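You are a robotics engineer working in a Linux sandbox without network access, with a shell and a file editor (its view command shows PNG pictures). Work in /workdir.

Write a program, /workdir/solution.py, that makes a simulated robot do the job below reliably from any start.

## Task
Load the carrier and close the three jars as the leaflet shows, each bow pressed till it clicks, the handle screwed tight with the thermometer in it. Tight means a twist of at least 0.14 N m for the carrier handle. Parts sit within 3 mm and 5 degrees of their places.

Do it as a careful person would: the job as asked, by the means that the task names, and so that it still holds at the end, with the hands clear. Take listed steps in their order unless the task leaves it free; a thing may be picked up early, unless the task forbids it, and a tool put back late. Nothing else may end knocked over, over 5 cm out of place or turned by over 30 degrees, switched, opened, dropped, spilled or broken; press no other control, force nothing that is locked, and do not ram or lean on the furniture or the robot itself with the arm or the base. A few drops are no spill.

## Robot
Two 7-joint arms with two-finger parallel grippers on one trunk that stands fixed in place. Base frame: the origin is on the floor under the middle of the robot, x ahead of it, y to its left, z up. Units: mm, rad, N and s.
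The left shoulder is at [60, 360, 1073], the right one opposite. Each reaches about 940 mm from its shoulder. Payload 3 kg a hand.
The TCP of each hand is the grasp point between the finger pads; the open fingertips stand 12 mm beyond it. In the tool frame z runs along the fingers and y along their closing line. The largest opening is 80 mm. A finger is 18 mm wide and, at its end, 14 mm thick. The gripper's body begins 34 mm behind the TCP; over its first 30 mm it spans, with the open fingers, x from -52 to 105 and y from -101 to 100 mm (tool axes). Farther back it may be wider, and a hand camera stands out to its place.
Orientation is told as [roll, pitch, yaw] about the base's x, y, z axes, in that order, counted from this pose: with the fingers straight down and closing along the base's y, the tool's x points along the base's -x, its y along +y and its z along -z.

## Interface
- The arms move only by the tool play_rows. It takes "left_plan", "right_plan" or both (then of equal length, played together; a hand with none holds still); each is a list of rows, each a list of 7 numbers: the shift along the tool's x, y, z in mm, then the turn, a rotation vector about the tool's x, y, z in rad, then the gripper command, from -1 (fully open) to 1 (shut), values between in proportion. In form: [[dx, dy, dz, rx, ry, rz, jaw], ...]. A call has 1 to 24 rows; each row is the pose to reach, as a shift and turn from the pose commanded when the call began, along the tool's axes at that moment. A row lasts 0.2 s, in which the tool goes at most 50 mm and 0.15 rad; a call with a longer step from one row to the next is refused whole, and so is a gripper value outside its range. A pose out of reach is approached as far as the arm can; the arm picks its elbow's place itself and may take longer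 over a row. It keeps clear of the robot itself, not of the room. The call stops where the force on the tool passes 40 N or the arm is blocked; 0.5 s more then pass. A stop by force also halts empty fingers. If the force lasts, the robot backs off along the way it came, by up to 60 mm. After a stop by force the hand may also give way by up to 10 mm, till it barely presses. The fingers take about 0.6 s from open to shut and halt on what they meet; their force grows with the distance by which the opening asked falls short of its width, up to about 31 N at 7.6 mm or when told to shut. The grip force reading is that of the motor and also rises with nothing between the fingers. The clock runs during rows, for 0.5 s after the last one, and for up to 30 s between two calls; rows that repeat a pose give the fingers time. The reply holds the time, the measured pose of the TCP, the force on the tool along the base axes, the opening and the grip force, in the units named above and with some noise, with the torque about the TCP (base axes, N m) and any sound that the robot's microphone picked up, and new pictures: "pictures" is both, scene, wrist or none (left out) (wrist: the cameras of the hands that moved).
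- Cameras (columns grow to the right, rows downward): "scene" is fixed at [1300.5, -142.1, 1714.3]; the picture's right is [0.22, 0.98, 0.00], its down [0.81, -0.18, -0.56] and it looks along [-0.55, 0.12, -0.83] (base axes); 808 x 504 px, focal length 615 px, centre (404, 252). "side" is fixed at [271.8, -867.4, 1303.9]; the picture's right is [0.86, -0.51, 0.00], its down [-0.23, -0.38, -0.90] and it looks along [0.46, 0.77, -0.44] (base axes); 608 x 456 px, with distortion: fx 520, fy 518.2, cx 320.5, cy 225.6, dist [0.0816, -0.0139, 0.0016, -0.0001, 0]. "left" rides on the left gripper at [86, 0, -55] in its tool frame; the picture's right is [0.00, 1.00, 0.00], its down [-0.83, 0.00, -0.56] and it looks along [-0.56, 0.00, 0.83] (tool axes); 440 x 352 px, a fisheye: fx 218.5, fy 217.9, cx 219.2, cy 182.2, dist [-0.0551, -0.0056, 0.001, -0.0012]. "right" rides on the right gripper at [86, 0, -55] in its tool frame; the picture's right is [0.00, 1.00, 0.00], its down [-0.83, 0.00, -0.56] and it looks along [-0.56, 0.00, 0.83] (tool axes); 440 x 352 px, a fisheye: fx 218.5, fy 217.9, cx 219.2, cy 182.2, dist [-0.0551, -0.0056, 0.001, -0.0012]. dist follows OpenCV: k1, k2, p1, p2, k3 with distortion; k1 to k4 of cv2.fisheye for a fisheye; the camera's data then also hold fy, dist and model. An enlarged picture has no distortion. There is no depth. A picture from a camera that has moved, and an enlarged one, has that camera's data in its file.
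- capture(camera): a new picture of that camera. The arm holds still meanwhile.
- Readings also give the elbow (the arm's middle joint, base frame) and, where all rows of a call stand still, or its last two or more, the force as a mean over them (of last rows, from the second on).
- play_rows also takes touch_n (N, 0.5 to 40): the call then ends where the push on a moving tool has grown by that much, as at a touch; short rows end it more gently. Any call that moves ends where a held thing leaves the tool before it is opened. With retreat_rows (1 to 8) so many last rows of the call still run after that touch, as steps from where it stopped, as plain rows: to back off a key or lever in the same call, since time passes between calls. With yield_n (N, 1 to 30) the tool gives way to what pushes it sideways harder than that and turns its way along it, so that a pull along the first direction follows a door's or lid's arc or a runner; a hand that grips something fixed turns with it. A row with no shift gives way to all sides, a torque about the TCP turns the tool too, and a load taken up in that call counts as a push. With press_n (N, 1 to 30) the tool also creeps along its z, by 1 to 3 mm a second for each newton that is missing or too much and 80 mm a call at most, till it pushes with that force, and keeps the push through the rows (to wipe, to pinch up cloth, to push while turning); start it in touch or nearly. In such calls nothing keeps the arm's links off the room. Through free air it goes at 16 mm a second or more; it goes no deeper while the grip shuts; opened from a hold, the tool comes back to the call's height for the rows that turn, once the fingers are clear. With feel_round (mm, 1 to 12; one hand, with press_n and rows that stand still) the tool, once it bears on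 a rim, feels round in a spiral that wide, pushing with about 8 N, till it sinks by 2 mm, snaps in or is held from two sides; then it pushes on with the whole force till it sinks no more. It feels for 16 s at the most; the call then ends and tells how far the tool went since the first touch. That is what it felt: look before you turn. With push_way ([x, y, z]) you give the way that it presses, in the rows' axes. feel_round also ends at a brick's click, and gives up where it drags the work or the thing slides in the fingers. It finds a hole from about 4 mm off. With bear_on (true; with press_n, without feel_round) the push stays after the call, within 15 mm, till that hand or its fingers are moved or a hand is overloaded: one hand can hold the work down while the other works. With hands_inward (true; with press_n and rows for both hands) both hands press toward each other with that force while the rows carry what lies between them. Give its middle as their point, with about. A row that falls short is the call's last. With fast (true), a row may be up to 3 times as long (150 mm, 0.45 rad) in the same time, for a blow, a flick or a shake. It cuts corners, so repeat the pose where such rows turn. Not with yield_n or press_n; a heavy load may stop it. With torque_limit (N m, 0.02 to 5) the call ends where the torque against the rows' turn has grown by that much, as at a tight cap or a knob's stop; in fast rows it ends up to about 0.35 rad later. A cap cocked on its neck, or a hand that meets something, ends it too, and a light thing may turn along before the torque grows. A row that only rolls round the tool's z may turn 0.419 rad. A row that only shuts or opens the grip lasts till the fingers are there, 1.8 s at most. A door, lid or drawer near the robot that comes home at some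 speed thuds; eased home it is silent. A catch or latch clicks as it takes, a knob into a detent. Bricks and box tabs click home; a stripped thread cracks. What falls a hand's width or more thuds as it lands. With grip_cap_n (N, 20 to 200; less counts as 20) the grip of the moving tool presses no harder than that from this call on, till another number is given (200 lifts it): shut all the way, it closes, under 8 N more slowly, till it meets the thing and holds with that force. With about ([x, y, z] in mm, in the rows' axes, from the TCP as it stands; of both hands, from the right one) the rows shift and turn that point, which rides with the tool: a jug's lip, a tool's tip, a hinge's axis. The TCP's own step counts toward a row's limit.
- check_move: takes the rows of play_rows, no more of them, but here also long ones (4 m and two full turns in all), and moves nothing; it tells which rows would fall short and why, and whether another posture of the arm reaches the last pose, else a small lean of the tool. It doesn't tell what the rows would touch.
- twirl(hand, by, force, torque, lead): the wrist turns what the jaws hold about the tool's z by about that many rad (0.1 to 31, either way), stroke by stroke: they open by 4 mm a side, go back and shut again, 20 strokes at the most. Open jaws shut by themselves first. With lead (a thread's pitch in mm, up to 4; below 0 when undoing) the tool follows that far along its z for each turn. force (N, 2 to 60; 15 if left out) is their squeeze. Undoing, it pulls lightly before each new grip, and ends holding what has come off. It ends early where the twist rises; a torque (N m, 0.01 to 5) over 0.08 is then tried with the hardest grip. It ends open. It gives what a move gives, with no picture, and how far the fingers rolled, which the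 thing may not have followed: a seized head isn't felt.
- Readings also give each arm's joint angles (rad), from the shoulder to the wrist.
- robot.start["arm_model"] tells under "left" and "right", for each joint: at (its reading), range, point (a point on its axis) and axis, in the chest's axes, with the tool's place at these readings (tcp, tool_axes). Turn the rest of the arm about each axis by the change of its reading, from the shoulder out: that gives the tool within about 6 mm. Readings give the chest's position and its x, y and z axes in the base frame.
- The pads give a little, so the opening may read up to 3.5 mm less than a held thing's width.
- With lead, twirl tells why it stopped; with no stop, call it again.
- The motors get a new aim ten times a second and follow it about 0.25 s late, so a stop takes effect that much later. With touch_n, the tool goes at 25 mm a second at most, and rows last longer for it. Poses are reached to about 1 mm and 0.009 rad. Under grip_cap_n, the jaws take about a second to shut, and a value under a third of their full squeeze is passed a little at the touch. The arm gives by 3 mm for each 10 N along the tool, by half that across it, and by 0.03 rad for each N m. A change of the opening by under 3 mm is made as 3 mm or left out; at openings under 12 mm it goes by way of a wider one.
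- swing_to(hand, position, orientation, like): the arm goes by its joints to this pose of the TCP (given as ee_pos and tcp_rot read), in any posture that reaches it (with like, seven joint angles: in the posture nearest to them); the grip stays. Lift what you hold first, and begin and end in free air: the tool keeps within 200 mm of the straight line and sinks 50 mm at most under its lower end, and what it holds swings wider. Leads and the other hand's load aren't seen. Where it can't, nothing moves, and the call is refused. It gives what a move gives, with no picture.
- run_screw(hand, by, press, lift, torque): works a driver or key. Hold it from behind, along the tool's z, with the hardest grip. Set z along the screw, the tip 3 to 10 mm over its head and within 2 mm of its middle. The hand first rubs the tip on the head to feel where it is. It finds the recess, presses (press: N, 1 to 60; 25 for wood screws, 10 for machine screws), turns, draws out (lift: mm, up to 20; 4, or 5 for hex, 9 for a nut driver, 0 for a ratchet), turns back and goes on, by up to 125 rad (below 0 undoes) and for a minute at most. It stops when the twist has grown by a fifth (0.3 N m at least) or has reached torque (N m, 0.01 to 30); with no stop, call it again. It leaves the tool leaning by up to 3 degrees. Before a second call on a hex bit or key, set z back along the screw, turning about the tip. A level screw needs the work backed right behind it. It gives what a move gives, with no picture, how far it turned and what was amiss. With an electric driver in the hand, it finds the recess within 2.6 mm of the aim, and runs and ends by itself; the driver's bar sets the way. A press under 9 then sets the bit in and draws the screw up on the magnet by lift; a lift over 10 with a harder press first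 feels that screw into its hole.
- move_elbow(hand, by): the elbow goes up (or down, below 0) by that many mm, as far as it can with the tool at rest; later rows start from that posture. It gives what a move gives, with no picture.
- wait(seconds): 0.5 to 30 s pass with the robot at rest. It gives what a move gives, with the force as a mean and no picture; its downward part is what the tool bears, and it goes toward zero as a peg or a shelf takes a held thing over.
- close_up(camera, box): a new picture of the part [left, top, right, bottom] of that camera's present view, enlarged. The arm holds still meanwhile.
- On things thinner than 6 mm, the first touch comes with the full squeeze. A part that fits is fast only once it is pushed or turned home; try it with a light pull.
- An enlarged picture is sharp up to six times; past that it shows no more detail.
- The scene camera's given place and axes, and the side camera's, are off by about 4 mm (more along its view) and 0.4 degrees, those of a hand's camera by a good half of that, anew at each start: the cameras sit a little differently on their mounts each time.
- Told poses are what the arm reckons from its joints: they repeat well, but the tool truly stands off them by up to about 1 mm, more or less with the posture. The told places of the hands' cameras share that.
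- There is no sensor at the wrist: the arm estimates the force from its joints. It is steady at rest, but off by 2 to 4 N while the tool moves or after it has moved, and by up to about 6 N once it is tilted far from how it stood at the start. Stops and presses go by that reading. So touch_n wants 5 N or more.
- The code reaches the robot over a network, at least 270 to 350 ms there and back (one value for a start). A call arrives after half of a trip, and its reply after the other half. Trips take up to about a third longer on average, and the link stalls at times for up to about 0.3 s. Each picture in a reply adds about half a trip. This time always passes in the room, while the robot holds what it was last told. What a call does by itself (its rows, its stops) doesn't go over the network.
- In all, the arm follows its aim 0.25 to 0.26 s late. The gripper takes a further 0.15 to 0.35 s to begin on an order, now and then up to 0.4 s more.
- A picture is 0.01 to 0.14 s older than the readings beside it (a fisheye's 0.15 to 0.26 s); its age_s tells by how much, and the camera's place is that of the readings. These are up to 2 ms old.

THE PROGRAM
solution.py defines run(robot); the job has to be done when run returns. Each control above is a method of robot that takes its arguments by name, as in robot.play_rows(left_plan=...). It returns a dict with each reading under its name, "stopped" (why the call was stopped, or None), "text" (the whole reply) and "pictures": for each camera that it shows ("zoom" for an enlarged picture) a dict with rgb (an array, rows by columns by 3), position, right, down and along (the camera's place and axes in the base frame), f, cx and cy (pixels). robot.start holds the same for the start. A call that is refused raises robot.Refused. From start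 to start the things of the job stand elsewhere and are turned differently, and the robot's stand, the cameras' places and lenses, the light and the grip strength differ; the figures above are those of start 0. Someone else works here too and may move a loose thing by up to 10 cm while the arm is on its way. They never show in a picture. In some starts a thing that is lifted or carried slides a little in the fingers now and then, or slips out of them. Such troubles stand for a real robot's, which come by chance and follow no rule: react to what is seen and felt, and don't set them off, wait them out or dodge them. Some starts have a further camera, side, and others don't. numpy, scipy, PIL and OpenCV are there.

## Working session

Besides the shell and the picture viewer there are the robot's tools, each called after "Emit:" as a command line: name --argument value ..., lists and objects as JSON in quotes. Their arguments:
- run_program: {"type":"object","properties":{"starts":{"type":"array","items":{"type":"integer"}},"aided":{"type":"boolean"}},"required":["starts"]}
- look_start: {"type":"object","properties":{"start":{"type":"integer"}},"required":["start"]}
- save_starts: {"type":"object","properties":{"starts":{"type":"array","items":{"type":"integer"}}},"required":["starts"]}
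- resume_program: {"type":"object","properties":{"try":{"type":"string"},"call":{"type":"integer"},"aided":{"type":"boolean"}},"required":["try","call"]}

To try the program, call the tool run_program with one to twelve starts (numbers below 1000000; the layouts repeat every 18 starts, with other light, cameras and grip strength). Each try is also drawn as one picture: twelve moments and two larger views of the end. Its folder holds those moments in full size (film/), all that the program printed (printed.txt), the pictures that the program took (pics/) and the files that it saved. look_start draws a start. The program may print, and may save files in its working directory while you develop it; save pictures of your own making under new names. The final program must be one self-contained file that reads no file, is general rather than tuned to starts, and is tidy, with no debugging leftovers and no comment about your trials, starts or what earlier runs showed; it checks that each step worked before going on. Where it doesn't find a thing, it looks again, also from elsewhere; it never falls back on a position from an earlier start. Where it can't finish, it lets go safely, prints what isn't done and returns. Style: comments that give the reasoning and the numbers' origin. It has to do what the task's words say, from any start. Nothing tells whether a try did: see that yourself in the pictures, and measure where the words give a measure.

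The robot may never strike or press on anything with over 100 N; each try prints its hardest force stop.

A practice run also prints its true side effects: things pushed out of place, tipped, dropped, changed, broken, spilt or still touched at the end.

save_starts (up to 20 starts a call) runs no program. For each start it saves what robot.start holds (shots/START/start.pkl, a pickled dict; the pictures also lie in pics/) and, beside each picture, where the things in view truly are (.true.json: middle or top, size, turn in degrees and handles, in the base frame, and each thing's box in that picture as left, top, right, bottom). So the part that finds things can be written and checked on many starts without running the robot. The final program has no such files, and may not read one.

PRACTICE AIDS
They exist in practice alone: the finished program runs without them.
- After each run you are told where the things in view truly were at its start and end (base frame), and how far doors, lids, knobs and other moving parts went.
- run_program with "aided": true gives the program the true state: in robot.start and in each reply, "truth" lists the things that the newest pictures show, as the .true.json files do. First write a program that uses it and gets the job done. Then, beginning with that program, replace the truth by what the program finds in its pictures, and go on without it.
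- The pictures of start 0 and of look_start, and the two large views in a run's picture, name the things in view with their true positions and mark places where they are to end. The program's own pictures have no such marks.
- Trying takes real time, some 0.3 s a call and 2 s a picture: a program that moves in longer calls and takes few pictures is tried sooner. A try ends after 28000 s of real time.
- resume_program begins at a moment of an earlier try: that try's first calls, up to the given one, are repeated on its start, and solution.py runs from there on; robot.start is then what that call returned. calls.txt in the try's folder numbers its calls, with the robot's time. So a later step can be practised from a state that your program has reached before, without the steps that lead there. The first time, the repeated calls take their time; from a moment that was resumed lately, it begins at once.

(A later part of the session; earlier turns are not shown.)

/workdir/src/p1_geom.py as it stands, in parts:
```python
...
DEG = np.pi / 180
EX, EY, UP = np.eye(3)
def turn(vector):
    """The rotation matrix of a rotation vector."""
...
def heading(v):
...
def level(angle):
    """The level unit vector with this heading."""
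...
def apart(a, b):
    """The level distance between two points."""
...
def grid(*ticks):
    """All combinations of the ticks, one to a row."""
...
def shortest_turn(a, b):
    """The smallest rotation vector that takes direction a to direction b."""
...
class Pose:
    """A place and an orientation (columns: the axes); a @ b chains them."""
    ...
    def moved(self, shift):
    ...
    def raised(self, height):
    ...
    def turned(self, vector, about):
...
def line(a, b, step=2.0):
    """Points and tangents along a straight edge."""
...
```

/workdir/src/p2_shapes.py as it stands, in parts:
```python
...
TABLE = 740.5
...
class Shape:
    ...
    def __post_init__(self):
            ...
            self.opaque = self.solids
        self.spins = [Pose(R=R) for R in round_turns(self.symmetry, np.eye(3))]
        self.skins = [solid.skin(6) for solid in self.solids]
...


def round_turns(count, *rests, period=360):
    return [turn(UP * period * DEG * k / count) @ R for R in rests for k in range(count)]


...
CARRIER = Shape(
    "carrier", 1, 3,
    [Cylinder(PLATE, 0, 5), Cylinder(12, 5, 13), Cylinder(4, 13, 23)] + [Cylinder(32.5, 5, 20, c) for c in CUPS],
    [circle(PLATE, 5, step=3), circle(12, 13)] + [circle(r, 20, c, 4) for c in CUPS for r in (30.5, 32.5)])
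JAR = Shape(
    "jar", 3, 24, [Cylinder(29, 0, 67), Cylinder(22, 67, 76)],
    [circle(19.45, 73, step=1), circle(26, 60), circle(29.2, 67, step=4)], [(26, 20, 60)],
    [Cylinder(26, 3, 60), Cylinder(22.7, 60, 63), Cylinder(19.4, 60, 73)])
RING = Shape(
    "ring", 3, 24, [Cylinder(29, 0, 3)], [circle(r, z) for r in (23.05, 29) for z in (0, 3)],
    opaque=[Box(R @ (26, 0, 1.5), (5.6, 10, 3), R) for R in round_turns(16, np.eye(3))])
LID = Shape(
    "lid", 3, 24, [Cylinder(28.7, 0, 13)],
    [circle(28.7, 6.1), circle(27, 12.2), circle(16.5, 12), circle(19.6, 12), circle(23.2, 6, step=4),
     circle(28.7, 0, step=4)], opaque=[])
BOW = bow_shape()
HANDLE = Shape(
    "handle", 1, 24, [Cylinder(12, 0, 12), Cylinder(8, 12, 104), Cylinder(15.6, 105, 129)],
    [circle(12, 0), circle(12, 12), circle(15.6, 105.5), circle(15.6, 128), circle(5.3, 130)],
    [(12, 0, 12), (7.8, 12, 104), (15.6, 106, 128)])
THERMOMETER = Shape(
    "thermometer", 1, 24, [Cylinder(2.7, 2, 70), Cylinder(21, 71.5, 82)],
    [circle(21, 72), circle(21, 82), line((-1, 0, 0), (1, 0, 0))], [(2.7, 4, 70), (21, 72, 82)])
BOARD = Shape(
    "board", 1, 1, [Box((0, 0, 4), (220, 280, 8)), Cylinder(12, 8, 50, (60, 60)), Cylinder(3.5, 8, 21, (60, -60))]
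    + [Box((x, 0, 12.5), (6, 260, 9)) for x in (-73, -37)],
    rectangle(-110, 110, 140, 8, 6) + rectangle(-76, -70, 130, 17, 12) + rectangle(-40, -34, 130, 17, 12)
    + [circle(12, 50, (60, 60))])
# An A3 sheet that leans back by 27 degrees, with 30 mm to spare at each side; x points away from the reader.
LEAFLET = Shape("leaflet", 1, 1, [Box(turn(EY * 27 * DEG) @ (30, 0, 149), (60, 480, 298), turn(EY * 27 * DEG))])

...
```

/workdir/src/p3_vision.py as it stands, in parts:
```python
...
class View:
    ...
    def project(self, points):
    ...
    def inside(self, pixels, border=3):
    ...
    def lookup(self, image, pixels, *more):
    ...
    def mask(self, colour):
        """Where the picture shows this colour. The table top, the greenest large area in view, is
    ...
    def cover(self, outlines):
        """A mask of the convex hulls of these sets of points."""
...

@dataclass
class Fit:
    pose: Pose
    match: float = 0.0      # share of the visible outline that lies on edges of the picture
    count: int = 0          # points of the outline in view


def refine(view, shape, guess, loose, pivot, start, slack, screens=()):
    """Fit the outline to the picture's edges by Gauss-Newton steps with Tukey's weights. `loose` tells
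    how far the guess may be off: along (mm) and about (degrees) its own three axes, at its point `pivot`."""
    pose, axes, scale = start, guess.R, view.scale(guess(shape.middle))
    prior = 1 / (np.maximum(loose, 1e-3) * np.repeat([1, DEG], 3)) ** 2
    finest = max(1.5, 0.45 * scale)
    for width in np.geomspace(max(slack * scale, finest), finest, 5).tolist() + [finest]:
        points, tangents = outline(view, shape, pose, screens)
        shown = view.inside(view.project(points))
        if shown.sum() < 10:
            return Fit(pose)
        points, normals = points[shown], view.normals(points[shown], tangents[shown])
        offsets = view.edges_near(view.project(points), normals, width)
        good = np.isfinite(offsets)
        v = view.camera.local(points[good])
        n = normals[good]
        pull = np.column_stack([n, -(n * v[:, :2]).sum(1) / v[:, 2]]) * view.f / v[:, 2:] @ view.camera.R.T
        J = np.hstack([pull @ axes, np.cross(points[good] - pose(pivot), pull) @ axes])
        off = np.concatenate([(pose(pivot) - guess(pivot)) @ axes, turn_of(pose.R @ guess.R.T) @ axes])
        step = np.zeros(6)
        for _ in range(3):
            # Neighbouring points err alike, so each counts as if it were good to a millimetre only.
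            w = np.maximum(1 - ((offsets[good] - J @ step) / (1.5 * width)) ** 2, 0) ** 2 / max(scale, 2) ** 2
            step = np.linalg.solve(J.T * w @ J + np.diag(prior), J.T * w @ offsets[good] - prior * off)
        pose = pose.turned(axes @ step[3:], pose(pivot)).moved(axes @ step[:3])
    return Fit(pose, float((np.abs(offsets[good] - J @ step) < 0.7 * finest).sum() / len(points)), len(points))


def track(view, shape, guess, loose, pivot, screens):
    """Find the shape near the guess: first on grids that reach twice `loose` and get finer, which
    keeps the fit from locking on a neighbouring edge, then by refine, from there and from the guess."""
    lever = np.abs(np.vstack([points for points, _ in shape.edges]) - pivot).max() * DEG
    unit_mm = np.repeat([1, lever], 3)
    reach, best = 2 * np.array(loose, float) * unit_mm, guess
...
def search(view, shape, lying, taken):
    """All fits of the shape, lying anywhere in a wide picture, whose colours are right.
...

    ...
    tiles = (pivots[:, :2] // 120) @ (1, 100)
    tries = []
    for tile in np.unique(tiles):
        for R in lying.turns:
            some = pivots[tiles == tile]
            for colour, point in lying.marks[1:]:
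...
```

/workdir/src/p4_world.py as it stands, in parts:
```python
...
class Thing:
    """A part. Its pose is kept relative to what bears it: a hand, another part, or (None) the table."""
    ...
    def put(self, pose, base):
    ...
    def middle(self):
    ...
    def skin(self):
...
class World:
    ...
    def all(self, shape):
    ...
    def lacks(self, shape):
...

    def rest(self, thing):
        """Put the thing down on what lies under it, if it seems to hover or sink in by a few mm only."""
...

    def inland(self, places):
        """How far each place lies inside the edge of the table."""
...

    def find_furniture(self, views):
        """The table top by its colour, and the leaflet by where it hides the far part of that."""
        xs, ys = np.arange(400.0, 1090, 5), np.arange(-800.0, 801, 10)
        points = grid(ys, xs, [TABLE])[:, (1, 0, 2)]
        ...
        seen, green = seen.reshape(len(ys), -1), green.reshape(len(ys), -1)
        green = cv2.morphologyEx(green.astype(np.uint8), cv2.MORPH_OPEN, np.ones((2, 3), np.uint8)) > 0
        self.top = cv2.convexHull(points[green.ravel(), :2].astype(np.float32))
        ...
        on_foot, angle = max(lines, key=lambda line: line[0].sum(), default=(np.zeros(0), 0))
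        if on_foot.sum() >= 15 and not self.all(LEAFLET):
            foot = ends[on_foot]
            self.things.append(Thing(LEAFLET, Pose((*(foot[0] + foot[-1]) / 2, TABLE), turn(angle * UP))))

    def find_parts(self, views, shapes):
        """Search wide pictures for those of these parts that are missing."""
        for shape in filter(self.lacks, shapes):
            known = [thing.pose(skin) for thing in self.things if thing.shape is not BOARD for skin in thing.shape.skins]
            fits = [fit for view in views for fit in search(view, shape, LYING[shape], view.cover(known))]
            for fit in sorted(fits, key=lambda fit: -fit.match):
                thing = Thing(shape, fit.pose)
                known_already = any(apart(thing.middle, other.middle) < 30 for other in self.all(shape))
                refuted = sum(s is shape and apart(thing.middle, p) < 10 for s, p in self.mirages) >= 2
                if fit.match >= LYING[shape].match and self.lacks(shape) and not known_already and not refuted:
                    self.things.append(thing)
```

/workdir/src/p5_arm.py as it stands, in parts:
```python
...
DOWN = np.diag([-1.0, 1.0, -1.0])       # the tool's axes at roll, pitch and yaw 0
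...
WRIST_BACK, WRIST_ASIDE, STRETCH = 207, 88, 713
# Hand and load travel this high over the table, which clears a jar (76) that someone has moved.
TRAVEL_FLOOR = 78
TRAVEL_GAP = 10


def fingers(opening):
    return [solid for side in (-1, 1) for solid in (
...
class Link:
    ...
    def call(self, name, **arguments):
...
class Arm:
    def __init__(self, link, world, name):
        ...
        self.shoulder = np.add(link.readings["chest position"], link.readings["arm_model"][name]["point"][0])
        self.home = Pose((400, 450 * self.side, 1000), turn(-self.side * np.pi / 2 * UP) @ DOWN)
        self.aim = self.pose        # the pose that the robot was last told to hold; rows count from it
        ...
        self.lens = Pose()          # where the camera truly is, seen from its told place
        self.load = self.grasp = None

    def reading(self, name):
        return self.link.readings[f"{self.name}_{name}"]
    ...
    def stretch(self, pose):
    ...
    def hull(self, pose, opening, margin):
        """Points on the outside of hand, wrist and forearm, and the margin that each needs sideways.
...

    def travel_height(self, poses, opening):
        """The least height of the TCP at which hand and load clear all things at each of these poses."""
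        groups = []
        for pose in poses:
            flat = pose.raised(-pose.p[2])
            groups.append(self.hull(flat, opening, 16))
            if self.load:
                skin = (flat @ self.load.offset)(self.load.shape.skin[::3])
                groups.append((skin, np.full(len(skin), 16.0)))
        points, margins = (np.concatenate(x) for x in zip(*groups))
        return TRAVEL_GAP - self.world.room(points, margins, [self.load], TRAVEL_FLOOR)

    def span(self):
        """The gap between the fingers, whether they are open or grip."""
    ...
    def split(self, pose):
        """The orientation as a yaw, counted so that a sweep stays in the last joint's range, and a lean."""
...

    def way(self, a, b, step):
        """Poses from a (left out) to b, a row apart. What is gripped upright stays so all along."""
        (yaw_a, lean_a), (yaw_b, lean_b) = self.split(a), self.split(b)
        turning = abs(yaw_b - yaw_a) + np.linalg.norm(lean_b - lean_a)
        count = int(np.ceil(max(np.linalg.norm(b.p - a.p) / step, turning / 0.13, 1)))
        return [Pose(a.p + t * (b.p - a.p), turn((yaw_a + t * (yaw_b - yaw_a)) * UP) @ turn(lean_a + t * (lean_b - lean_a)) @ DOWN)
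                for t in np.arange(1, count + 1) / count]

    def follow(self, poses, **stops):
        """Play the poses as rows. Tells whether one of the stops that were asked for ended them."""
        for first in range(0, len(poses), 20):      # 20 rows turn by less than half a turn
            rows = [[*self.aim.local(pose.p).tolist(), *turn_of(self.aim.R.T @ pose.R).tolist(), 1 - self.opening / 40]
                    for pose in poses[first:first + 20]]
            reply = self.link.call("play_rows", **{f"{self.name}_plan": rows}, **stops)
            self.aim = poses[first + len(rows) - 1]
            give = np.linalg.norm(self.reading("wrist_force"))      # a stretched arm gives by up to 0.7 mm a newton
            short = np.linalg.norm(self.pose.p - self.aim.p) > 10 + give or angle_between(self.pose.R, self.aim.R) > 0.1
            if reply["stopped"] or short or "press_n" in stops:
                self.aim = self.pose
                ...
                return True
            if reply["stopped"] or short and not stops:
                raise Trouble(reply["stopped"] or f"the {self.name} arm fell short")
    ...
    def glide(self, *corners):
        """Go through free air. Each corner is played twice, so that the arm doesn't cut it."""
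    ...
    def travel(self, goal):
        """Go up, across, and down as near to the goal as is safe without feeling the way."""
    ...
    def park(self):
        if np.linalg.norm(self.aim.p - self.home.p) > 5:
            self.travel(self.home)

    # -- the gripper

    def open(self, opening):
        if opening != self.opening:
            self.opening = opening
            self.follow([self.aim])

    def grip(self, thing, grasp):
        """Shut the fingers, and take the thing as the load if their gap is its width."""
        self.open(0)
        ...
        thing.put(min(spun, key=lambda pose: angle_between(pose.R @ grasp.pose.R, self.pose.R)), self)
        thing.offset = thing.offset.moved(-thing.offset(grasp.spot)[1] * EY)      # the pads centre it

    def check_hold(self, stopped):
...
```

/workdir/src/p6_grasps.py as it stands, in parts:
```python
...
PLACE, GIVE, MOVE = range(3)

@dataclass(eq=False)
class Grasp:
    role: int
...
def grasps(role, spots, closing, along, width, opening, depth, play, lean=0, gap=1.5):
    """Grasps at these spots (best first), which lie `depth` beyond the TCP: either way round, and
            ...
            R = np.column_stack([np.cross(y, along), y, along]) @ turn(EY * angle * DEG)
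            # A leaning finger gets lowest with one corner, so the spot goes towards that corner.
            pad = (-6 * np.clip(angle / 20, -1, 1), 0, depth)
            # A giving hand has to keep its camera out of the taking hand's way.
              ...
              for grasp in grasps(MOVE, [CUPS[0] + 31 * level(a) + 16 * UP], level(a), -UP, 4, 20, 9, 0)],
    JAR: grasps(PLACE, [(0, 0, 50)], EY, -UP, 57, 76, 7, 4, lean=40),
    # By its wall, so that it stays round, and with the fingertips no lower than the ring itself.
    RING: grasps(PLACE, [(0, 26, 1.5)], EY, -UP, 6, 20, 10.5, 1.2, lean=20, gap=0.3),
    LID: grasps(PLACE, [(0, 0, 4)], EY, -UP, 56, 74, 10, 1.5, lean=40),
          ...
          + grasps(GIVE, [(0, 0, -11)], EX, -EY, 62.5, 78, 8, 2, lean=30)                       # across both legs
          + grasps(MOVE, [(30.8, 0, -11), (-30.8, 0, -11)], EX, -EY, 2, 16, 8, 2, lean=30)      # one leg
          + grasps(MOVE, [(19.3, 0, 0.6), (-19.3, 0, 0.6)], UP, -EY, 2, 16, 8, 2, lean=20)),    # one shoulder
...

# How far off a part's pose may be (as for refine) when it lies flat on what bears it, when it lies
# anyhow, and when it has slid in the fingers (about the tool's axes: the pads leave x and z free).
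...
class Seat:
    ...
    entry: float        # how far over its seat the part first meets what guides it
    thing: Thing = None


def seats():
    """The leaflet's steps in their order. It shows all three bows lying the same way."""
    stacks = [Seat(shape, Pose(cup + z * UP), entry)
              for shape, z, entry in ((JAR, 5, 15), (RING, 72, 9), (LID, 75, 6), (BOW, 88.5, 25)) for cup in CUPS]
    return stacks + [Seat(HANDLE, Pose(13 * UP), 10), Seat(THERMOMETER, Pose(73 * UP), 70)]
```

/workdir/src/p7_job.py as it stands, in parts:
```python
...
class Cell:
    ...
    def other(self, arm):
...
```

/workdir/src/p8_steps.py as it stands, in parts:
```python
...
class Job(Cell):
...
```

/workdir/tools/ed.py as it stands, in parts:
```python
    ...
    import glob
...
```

View /tmp/m.png

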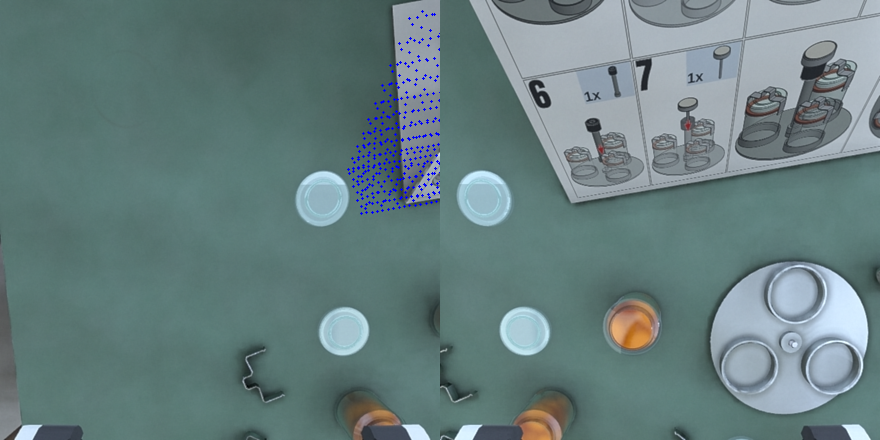

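```bash
cd /workdir && cat > /tmp/t34.py <<'E'
exec(open('/workdir/tools/fit.py').read().split("if __name__")[0])
import re
for d in sorted(glob.glob('/workdir/runs/01[89]_*')):
    s=int(d.split('start')[1])
    views=[load(f'{d}/v{i:03d}') for i in range(1,9)]
    xs, ys = np.arange(400.0, 1090, 5), np.arange(-800.0, 801, 5)
    points = grid(ys, xs, [TABLE])[:, (1, 0, 2)]
    seen, green = np.zeros((2, len(points)), bool)
    for view in views:
        pixels = view.project(points)
        seen |= view.inside(pixels)
        green |= view.inside(pixels) & (view.lookup(view.mask("table"), pixels) > 0)
    seen, green = seen.reshape(len(ys), -1), green.reshape(len(ys), -1)
    green = cv2.morphologyEx(green.astype(np.uint8), cv2.MORPH_OPEN, np.ones((3, 3), np.uint8)) > 0
    ends = np.array([(xs[row][-1], y) for y, row, shown in zip(ys, green, seen[:, -1]) if shown and row.any() and not row[-4:].any()]).reshape(-1, 2)
    lines = [(np.abs((ends - end) @ level(a)[:2]) < 5, a) for end in ends for a in np.arange(-40, 41) * DEG]
    on_foot, angle = max(lines, key=lambda line: line[0].sum(), default=(np.zeros(0), 0))
    foot=ends[on_foot]
    b=[t for t in json.load(open(f'/workdir/shots/{s}/pics/000_scene.true.json'))['things'] if 'board' in t['name']]
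    print(s,(foot[0]+foot[-1])/2,angle/DEG,'len',np.linalg.norm(foot[0]-foot[-1]).round(),len(foot),len(ends),'board yaw',b and b[0]['yaw'])
    globals().setdefault('G',[]).append(np.flipud(np.fliplr(green.T)).astype(np.uint8)*255)
sheet([np.pad(g,2,constant_values=128) for g in G],4)
E
python3 /tmp/t34.py
```

```text
10 [932.5  40. ] -1.0 len 410.0 82 84 board yaw -103.0
5 [970.  75.] -9.0 len 404.0 81 85 board yaw -88.0
0 [ 962.5 -102.5] -1.0 len 415.0 84 84 board yaw -91.0
1 [957.5  37.5] -1.0 len 415.0 84 86 board yaw -75.0
10 [932.5  40. ] -1.0 len 410.0 83 84 board yaw -103.0
11 [937.5  45. ] 9.0 len 405.0 81 86 board yaw -89.0
12 [932.5 -92.5] 1.0 len 415.0 84 84 board yaw -83.0
2 [945. -90.] 13.0 len 400.0 79 86 board yaw -89.0
3 [930.   -2.5] -4.0 len 416.0 84 90 board yaw -92.0
4 [967.5  77.5] -5.0 len 407.0 82 84 board yaw -98.0
6 [ 970. -185.] 10.0 len 406.0 81 85 board yaw -92.0
7 [975.   0.] -3.0 len 420.0 85 89 board yaw -96.0
8 [955.  -62.5] 4.0 len 406.0 82 84 board yaw -91.0
9 [ 957.5 -162.5] -8.0 len 409.0 82 86 board yaw []
```

View /tmp/m.png

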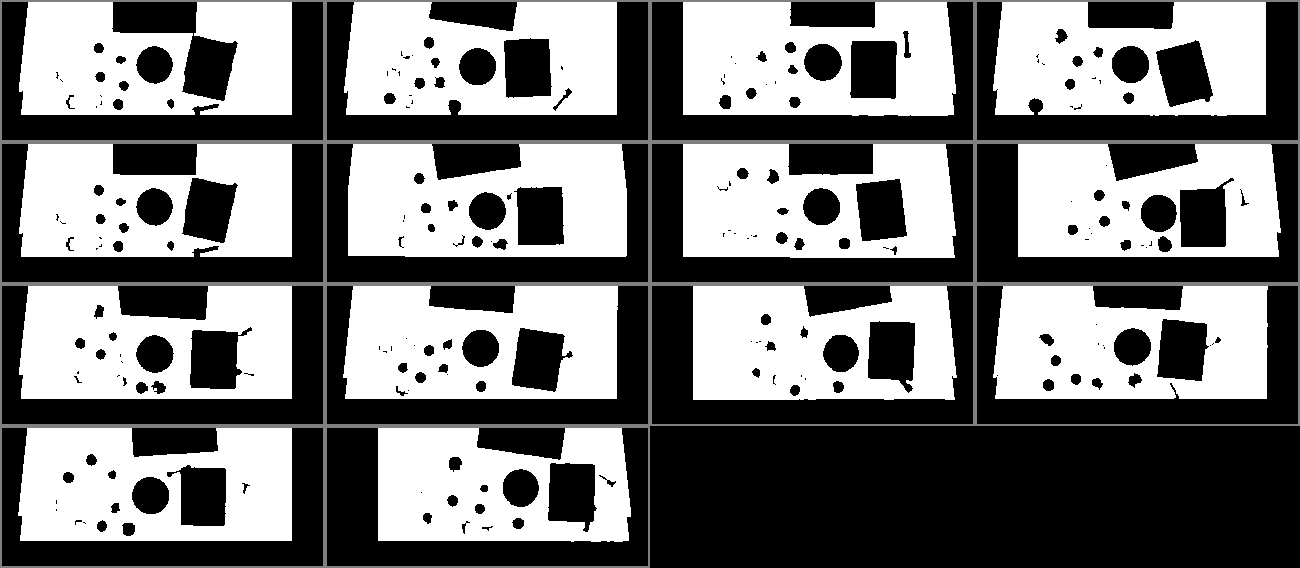

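```bash
cd /workdir && cp -r src /tmp/src_v19 && python3 - <<'E'
import sys; sys.path.insert(0,'/workdir/tools')
from ed import *
# ---- p2
sub('p2','''        self.spins = [Pose(R=R) for R in round_turns(self.symmetry, np.eye(3))]''','''        self.spins = [Pose(R=R) for R in round_turns(self.symmetry)]''',
'''def round_turns(count, *rests, period=360):
    return [turn(UP * period * DEG * k / count) @ R for R in rests for k in range(count)]
''','''def round_turns(count):
    return [turn(UP * 2 * np.pi * k / count) for k in range(count)]
''','round_turns(16, np.eye(3))','round_turns(16)',
'''with 30 mm to spare at each side''','''with 8 mm to spare at each side''','(60, 480, 298)','(60, 436, 298)')
between('p2','@dataclass\nclass Lying:',None,'''@dataclass
class Lying:
    """One way in which a loose part may lie, and how it is searched for."""
    marks: list         # (colour, point of the part)
    height: float       # of the first mark over the table
    rests: list         # its orientations at heading 0
    headings: range     # to try, in degrees
    loose: tuple        # how far a pose of the search may be off, as for refine
    match: float        # the least share of its outline that has to show
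    step: float = 3.0


def on_side(rise):
    """Lying with its y up and its top end raised by so many degrees."""
    return turn(EX * (90 - rise) * DEG)


def ring_of(colour, radius, z, count=5):
    return [(colour, R @ (0, -radius, z)) for R in round_turns(count)]


def marks_of(colour, *points):
    return [(colour, point) for point in points]


# The parts that are easiest to tell come first; what they cover is left out of the later searches.
# Each part's first way is the usual one, the others come about by a fall.
UPRIGHT = [np.eye(3)]
LYING = {
    CARRIER: [Lying([("steel", (0, 0, 5))] + ring_of("steel", 75, 5, 3), 5, UPRIGHT, range(0, 120, 5),
                    (5, 5, 3, 0, 0, 5), 0.55)],
    BOARD: [Lying(marks_of("wood", (0, 0, 8), (-95, 90, 8), (-95, -90, 8)), 8, UPRIGHT, range(0, 360, 3),
                  (5, 5, 0, 0, 0, 3), 0.6, 6.0)],
    RING: [Lying(ring_of("rubber", 26, 3), 16, UPRIGHT, range(1), (5, 5, 8, 0, 0, 0), 0.8)],
    JAR: [Lying([("fruit", (0, 0, 73))] + ring_of("fruit", 14, 73), 73, UPRIGHT, range(1), (5, 5, 3, 0, 0, 0), 0.55),
          Lying(marks_of("fruit", (0, 0, 35), (0, 0, 66), (0, 0, 10), (18, 0, 35), (-18, 0, 35)), 29, [on_side(0)],
                range(0, 360, 6), (5, 3, 5, 0, 5, 0), 0.45)],
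    HANDLE: [Lying([("black", (0, 0, 117))] + marks_of("steel", (0, 0, 90), (0, 0, 50), (0, 0, 8)), 19, [on_side(2)],
                   range(0, 360, 3), (5, 5, 5, 4, 4, 0), 0.5),
             Lying(ring_of("black", 11, 128), 128, UPRIGHT, range(1), (5, 5, 5, 0, 0, 0), 0.55)],
    LID: [Lying([("glass", (0, 0, 9))] + ring_of("glass", 22, 9), 9, UPRIGHT, range(1), (5, 5, 3, 0, 0, 0), 0.45)],
    BOW: [Lying(marks_of("steel", (0, 6, 14.3), (30.8, 6, -18), (-30.8, 6, -18), (20, 6, 0.6), (-20, 6, 0.6)), 12,
                [on_side(0)], range(0, 360, 6), (5, 3, 5, 0, 5, 0), 0.48),
          Lying(marks_of("steel", (0, 0, 15), (16, 0, 1), (-16, 0, 1), (26, 0, 1), (-26, 0, 1)), 39.5,
                UPRIGHT, range(0, 180, 6), (5, 5, 3, 0, 0, 5), 0.55)],
    THERMOMETER: [Lying(marks_of("steel", (0, 0, 50), (0, 0, 77), (0, 0, 30), (0, 0, 8)), 19, [on_side(0), on_side(15)],
                        range(0, 360, 5), (5, 5, 5, 6, 6, 0), 0.5)],
}
''')
# ---- p3
sub('p3','''    tries = []
    for tile in np.unique(tiles):
        for R in lying.turns:
''','''    turns = [turn(UP * angle * DEG) @ R for R in lying.rests for angle in lying.headings]
    tries = []
    for tile in np.unique(tiles):
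        for R in turns:
''')
# ---- p4
between('p4','    def rest(self, thing):','    def inland','''    def rests(self, thing, pose):
        """The poses near this one in which the thing would lie still, the nearest turn first. A single
        picture tells the height to several mm only, so the thing is set down on each level that is near."""
        shape, found = thing.shape, []
        supports = ([thing], [other for other in self.things if other.shape is not BOARD], self.things)
        for R in (R for lying in LYING[shape] for R in lying.rests):
            spun = max((pose @ spin for spin in shape.spins), key=lambda spun: round(spun.R[2] @ R[2], 6))
            tilt = shortest_turn(spun.R @ R[2], UP)
            if np.linalg.norm(tilt) < 20 * DEG:
                flat = spun.turned(tilt, spun(shape.middle))
                drops = {round(self.room(flat(shape.skin), np.ones(len(shape.skin)), skip), 1) for skip in supports}
                found += [(np.linalg.norm(tilt), drop, flat.raised(-drop)) for drop in drops if abs(drop) < 10]
        return [rest for _, _, rest in sorted(found, key=lambda rest: rest[:2])]

''')
sub('p4','np.arange(-800.0, 801, 10)','np.arange(-800.0, 801, 5)','np.ones((2, 3), np.uint8)','np.ones((3, 3), np.uint8)',
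'''        if on_foot.sum() >= 15 and not self.all(LEAFLET):
            foot = ends[on_foot]
''','''        self.things = [thing for thing in self.things if thing.shape is not LEAFLET]
        if on_foot.sum() >= 30:
            foot = ends[on_foot]
''')
between('p4','    def find_parts(',None,'''    def find_parts(self, views, shapes):
        """Search wide pictures for those of these parts that are missing."""
        for shape, lying in ((shape, lying) for shape in shapes for lying in LYING[shape] if self.lacks(shape)):
            known = [thing.pose(skin) for thing in self.things if thing.shape is not BOARD for skin in thing.shape.skins]
            fits = [fit for view in views for fit in search(view, shape, lying, view.cover(known))]
            for fit in sorted(fits, key=lambda fit: -fit.match):
                thing = Thing(shape, fit.pose)
                known_already = any(apart(thing.middle, other.middle) < 30 for other in self.all(shape))
                refuted = sum(s is shape and apart(thing.middle, p) < 10 for s, p in self.mirages) >= 2
                on_table = self.inland(thing.middle[None])[0] > 0
                if fit.match >= lying.match and self.lacks(shape) and on_table and not known_already and not refuted:
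                    thing.put((self.rests(thing, fit.pose) + [fit.pose])[0], None)
                    self.things.append(thing)
''')
# ---- p5
sub('p5','''# Hand and load travel this high over the table, which clears a jar (76) that someone has moved.''','''# A hand travels this high over the table, which clears a jar (76) that someone has moved.''',
'''TRAVEL_GAP = 10
''','''TRAVEL_GAP = 10
# Joint angles with the elbow up and in the plane of the arm, and the last joint in the middle of its range.
EASY_POSTURE = [0, 0.3, 0, 1.9, 0, 1.0, -0.8]
''',
'''        self.home = Pose((400, 450 * self.side, 1000), turn(-self.side * np.pi / 2 * UP) @ DOWN)''',
'''        # Far enough out for the upper arm to lean forward: while it stands upright, the posture drifts.
        self.home = Pose((620, 540 * self.side, 1000), turn(-self.side * np.pi / 2 * UP) @ DOWN)''')
between('p5','    def travel_height(','    def span(','''    def travel_height(self, poses, opening):
        """The least height of the TCP at which hand and load clear all things at each of these poses."""
        flats = [pose.raised(-pose.p[2]) for pose in poses]
        points, margins = (np.concatenate(x) for x in zip(*(self.hull(flat, opening, 16) for flat in flats)))
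        room = self.world.room(points, margins, [self.load], TRAVEL_FLOOR)
        if self.load:
            points = np.vstack([(flat @ self.load.offset)(self.load.shape.skin[::3]) for flat in flats])
            room = min(room, self.world.room(points, np.full(len(points), 16.0), [self.load], TRAVEL_FLOOR / 2))
        return TRAVEL_GAP - room

''')
between('p5','    def way(self','    def follow(','''    def way(self, a, b, step):
        """Poses from a (left out) to b, a row apart. What is gripped upright stays so all along.
        Where a turning, leaning hand would get out of reach, the way bends towards the shoulder."""
        (yaw_a, lean_a), (yaw_b, lean_b) = self.split(a), self.split(b)
        turning = abs(yaw_b - yaw_a) + np.linalg.norm(lean_b - lean_a)
        limit = max(STRETCH, self.stretch(a), self.stretch(b))

        def at(t):
            R = turn((yaw_a + t * (yaw_b - yaw_a)) * UP) @ turn(lean_a + t * (lean_b - lean_a)) @ DOWN
            pose = Pose(a.p + t * (b.p - a.p), R)
            return pose.moved(1.1 * max(0, self.stretch(pose) - limit) * level(heading(self.shoulder - pose.p)))

        for count in itertools.count(int(np.ceil(max(np.linalg.norm(b.p - a.p) / step, turning / 0.13, 1)))):
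            poses = [at(t) for t in np.arange(count + 1) / count]
            if np.linalg.norm(np.diff([pose.p for pose in poses], axis=0), axis=1).max() < 1.1 * step:
                return poses[1:]

''')
sub('p5','''            if reply["stopped"] or short and not stops:''','''            if reply["stopped"] or short and "press_n" not in stops:''',
'''            self.travel(self.home)
''','''            self.travel(self.home)
        self.straighten()

    def straighten(self):
        """If the elbow has drifted far to the side, where joints run into their stops, swing it back up."""
        if abs(self.reading("joint angles")[2]) > 1:
            self.glide(self.aim.raised(max(0, self.home.p[2] - self.aim.p[2])))
            self.link.call("swing_to", hand=self.name, position=self.home.p.tolist(), like=EASY_POSTURE,
                           orientation=Rotation.from_matrix(self.home.R @ DOWN).as_euler("xyz").tolist())
            self.aim = self.pose
''',
'''        thing.offset = thing.offset.moved(-thing.offset(grasp.spot)[1] * EY)      # the pads centre it
''','''        # The pads square and centre it.
        spot, across = thing.offset(grasp.spot), thing.offset.R @ grasp.pose.R[:, 1]
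        thing.offset = thing.offset.turned(shortest_turn(across, EY), spot).moved(-spot[1] * EY)
        self.misses = 0
''',
'''        self.load = self.grasp = None
''','''        self.load = self.grasp = None
        self.misses = 0             # how often the load has failed to go in since it was gripped
''')
# ---- p6
sub('p6','''            # A leaning finger gets lowest with one corner, so the spot goes towards that corner.
            pad = (-6 * np.clip(angle / 20, -1, 1), 0, depth)''','''            # A leaning finger gets lowest with one corner. Flat things are taken with that corner.
            pad = (-6 * np.clip(angle / 20, -1, 1) * (depth >= 8), 0, depth)''',
'''    JAR: grasps(PLACE, [(0, 0, 50)], EY, -UP, 57, 76, 7, 4, lean=40),''','''    JAR: (grasps(PLACE, [(0, 0, 50)], EY, -UP, 57, 76, 7, 4, lean=40)
          + grasps(GIVE, [(0, 0, 26)], EX, -EY, 57, 76, 3, 4, lean=40)),                        # when it has tipped over''',
'6, 20, 10.5, 1.2, lean=20, gap=0.3)','6, 20, 10.5, 1.2, lean=40, gap=0.3)',
'[(30.8, 0, -11), (-30.8, 0, -11)]','[(30.8, 0, -14), (-30.8, 0, -14)]')
between('p6',"# How far off a part's pose may be",'@dataclass(eq=False)\nclass Seat','''# How far off a part's pose may be (as for refine) when it lies anyhow, and when it has slid in the
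# fingers (about the tool's axes: the pads leave x and z free).
ANYHOW = (4, 4, 4, 6, 6, 6)
IN_HAND = (2, 1, 2, 1.5, 2.5, 1.5)


def at_rest(shape, pose):
    """How far off the pose of a resting part may be. Long parts may lie with one end on the board."""
    vertical, long = np.abs(pose.R[2]) > 0.7, shape in (HANDLE, THERMOMETER)
    return np.concatenate([np.where(vertical, 0.5 + long, 4), np.where(vertical, 4, 4 * long)])


''')
sub('p6','''    thing: Thing = None
''','''    thing: Thing = None
    secured: bool = True    # a bow has yet to click, the handle to get tight
''','''    stacks = [Seat(shape, Pose(cup + z * UP), entry)
''','''    stacks = [Seat(shape, Pose(cup + z * UP), entry, secured=shape is not BOW)
''','Seat(HANDLE, Pose(13 * UP), 10)','Seat(HANDLE, Pose(13 * UP), 10, secured=False)')
E
grep -n "" runs/019_start0/log.txt | sed -n '/put_on .* handle/,/^[0-9]*:pick therm/p' | sed -e 's/\.0\b//g; s/, /,/g' | cut -c1-230
```

```text
523:put_on left handle
524:    c418 t=807 l 16  p=[673.8,-40.3,964] r=[0,0,-77] F=[0.1,-0.1,-0.4] Tz=0.06 w=31.7  
525:  v090 carrier loose=[3,3,0.7,0,0,2] m=0.96/251 at=[674.7,-40.1,752.4] d=[0.7,0.8,-0.5] rot=[0,-0,0.1] 0.2s
526:sight_held left handle@[674,-41,906]
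527:  v091 handle loose=[2,0.5,2,1.5,2.5,0] m=0.59/210 at=[675.9,-40.3,904.8] d=[1.7,0.8,-1.5] rot=[0.1,-0.4,-0] 0.5s
528:  v091 handle loose=[5,1.3,5,3.8,6.3,0] m=0.72/210 at=[676,-39.5,905.5] d=[1.8,1.6,-0.7] rot=[-0.4,-0.1,-0] 0.8s
529:    c421 t=811 l 1  p=[672.8,-41.5,963.2] r=[1,1,-76] F=[0.5,-0.4,-0.4] Tz=-0.1 w=31.7  
530:    c422 t=815 l 7 {'touch_n': 8} p=[672.9,-41.3,893.6] r=[0,1,-76] F=[1,-1.5,-0.1] Tz=-0.01 w=31.7  
531:    c423 t=816 l 1  p=[672.8,-41.6,890.3] r=[0,1,-76] F=[-0.3,-0.2,-0.2] Tz=-0.01 w=31.7  
532:    c424 t=817 l 1  p=[672.9,-41.5,890.5] r=[0,1,-76] F=[-0.3,-0.1,-0.3] Tz=-0.01 w=31.7  
533:insert left  
534:    c425 t=819 l 7 {'touch_n': 6} p=[673,-41.3,882.3] r=[0,1,-76] F=[-0.5,-0.4,1.1] Tz=-0.02 w=31.7 STOP stopped in row 7 (left hand): the force on the tool changed by as much as was asked; the commanded pose now li 
535:screw left carrier@[675,-40,752] 
536:    c426 t=863 l twirl {'hand': 'left','by': 12,'force': 25,'torque': 0.2,'lead': 1.25} p=[673,-41.6,880.4] r=[-1,0,136] F=[0.5,-0.4,0.3] Tz=-0.07 w=48.6  fingers rolled: 12.008 | strokes: 5
537:    c427 t=916 l twirl {'hand': 'left','by': 12,'force': 25,'torque': 0.2,'lead': 1.25} p=[673.1,-41.6,878.9] r=[0,1,168] F=[0.4,0,-0.4] Tz=0 w=48.6  fingers rolled: 12.008 | strokes: 5
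538:    c428 t=942 l twirl {'hand': 'left','by': 12,'force': 25,'torque': 0.2,'lead': 1.25} p=[673.2,-41.6,878.9] r=[0,-0,-83] F=[0.3,-0.6,0.9] Tz=-0.06 w=49.4 STOP the twist at the wrist rose to the torque asked for fingers rolle
539:    c429 t=943 l 1  p=[673.2,-41.6,878.9] r=[0,-0,-83] F=[0.3,-0.6,0.9] Tz=-0.07 w=49.4  
540:    c430 t=944 l 3  p=[672.9,-41.1,919.1] r=[0,-0,-83] F=[0.6,-0.7,-0.2] Tz=0.02 w=49.4  
541:  v092 carrier loose=[3,3,0.7,0,0,2] m=0.97/180 at=[674.9,-41.1,752.1] d=[0.2,-1.1,-0.3] rot=[-0,0,-0.1] 0.2s
542:    c432 t=946 l 3  p=[674.9,-41.1,904.2] r=[-0,-0,-77] F=[0.3,-0.6,-0.4] Tz=0 w=49.4  
543:    c433 t=948 l 6 {'touch_n': 8} p=[675.4,-41,875.4] r=[-0,-0,-77] F=[-0.5,-0.4,0.6] Tz=0 w=49.4  
544:    c434 t=950 l 1  p=[674.7,-41.4,875.7] r=[-0,-0,-77] F=[-3,-1.3,0.2] Tz=0 w=31.2  
545:    c435 t=954 l 20 {'press_n': 15,'torque_limit': 0.5} p=[675.8,-41.4,875.2] r=[-0,-0,-95] F=[-1.1,-0.4,1.6] Tz=0.01 w=30.4 STOP stopped in row 13 (left hand): the torque grew by the amount asked; the commanded pose is now th
546:    c436 t=956 l 1  p=[676.9,-41.4,875.1] r=[0,-0,-95] F=[0.6,-1,0] Tz=-0.13 w=50.4  
547:    c437 t=957 l 3  p=[676,-41.5,934.9] r=[-0,-0,-95] F=[0,-0.1,-0.7] Tz=-0.03 w=50.4  
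548:check left handle@[676,-41,818] carrier@[675,-41,752] 
549:  v093 handle loose=[1.5,1.5,1,1,1,0] m=0.73/197 at=[677.4,-41,818.7] d=[2.5,0.1,0.6] rot=[0.1,0.1,0] 0.2s
550:  v093 handle loose=[4,4,4,6,6,0] m=0.69/199 at=[677.5,-40,820.1] d=[2.6,1.2,2] rot=[1.3,0,-0] 1.4s
551:  v094 carrier loose=[3,3,0.7,0,0,2] m=0.95/195 at=[677.2,-41.1,752.4] d=[2.3,0.1,0.3] rot=[0,-0,-0.5] 0.2s
552:pick thermometer@[767,-331,762]
```

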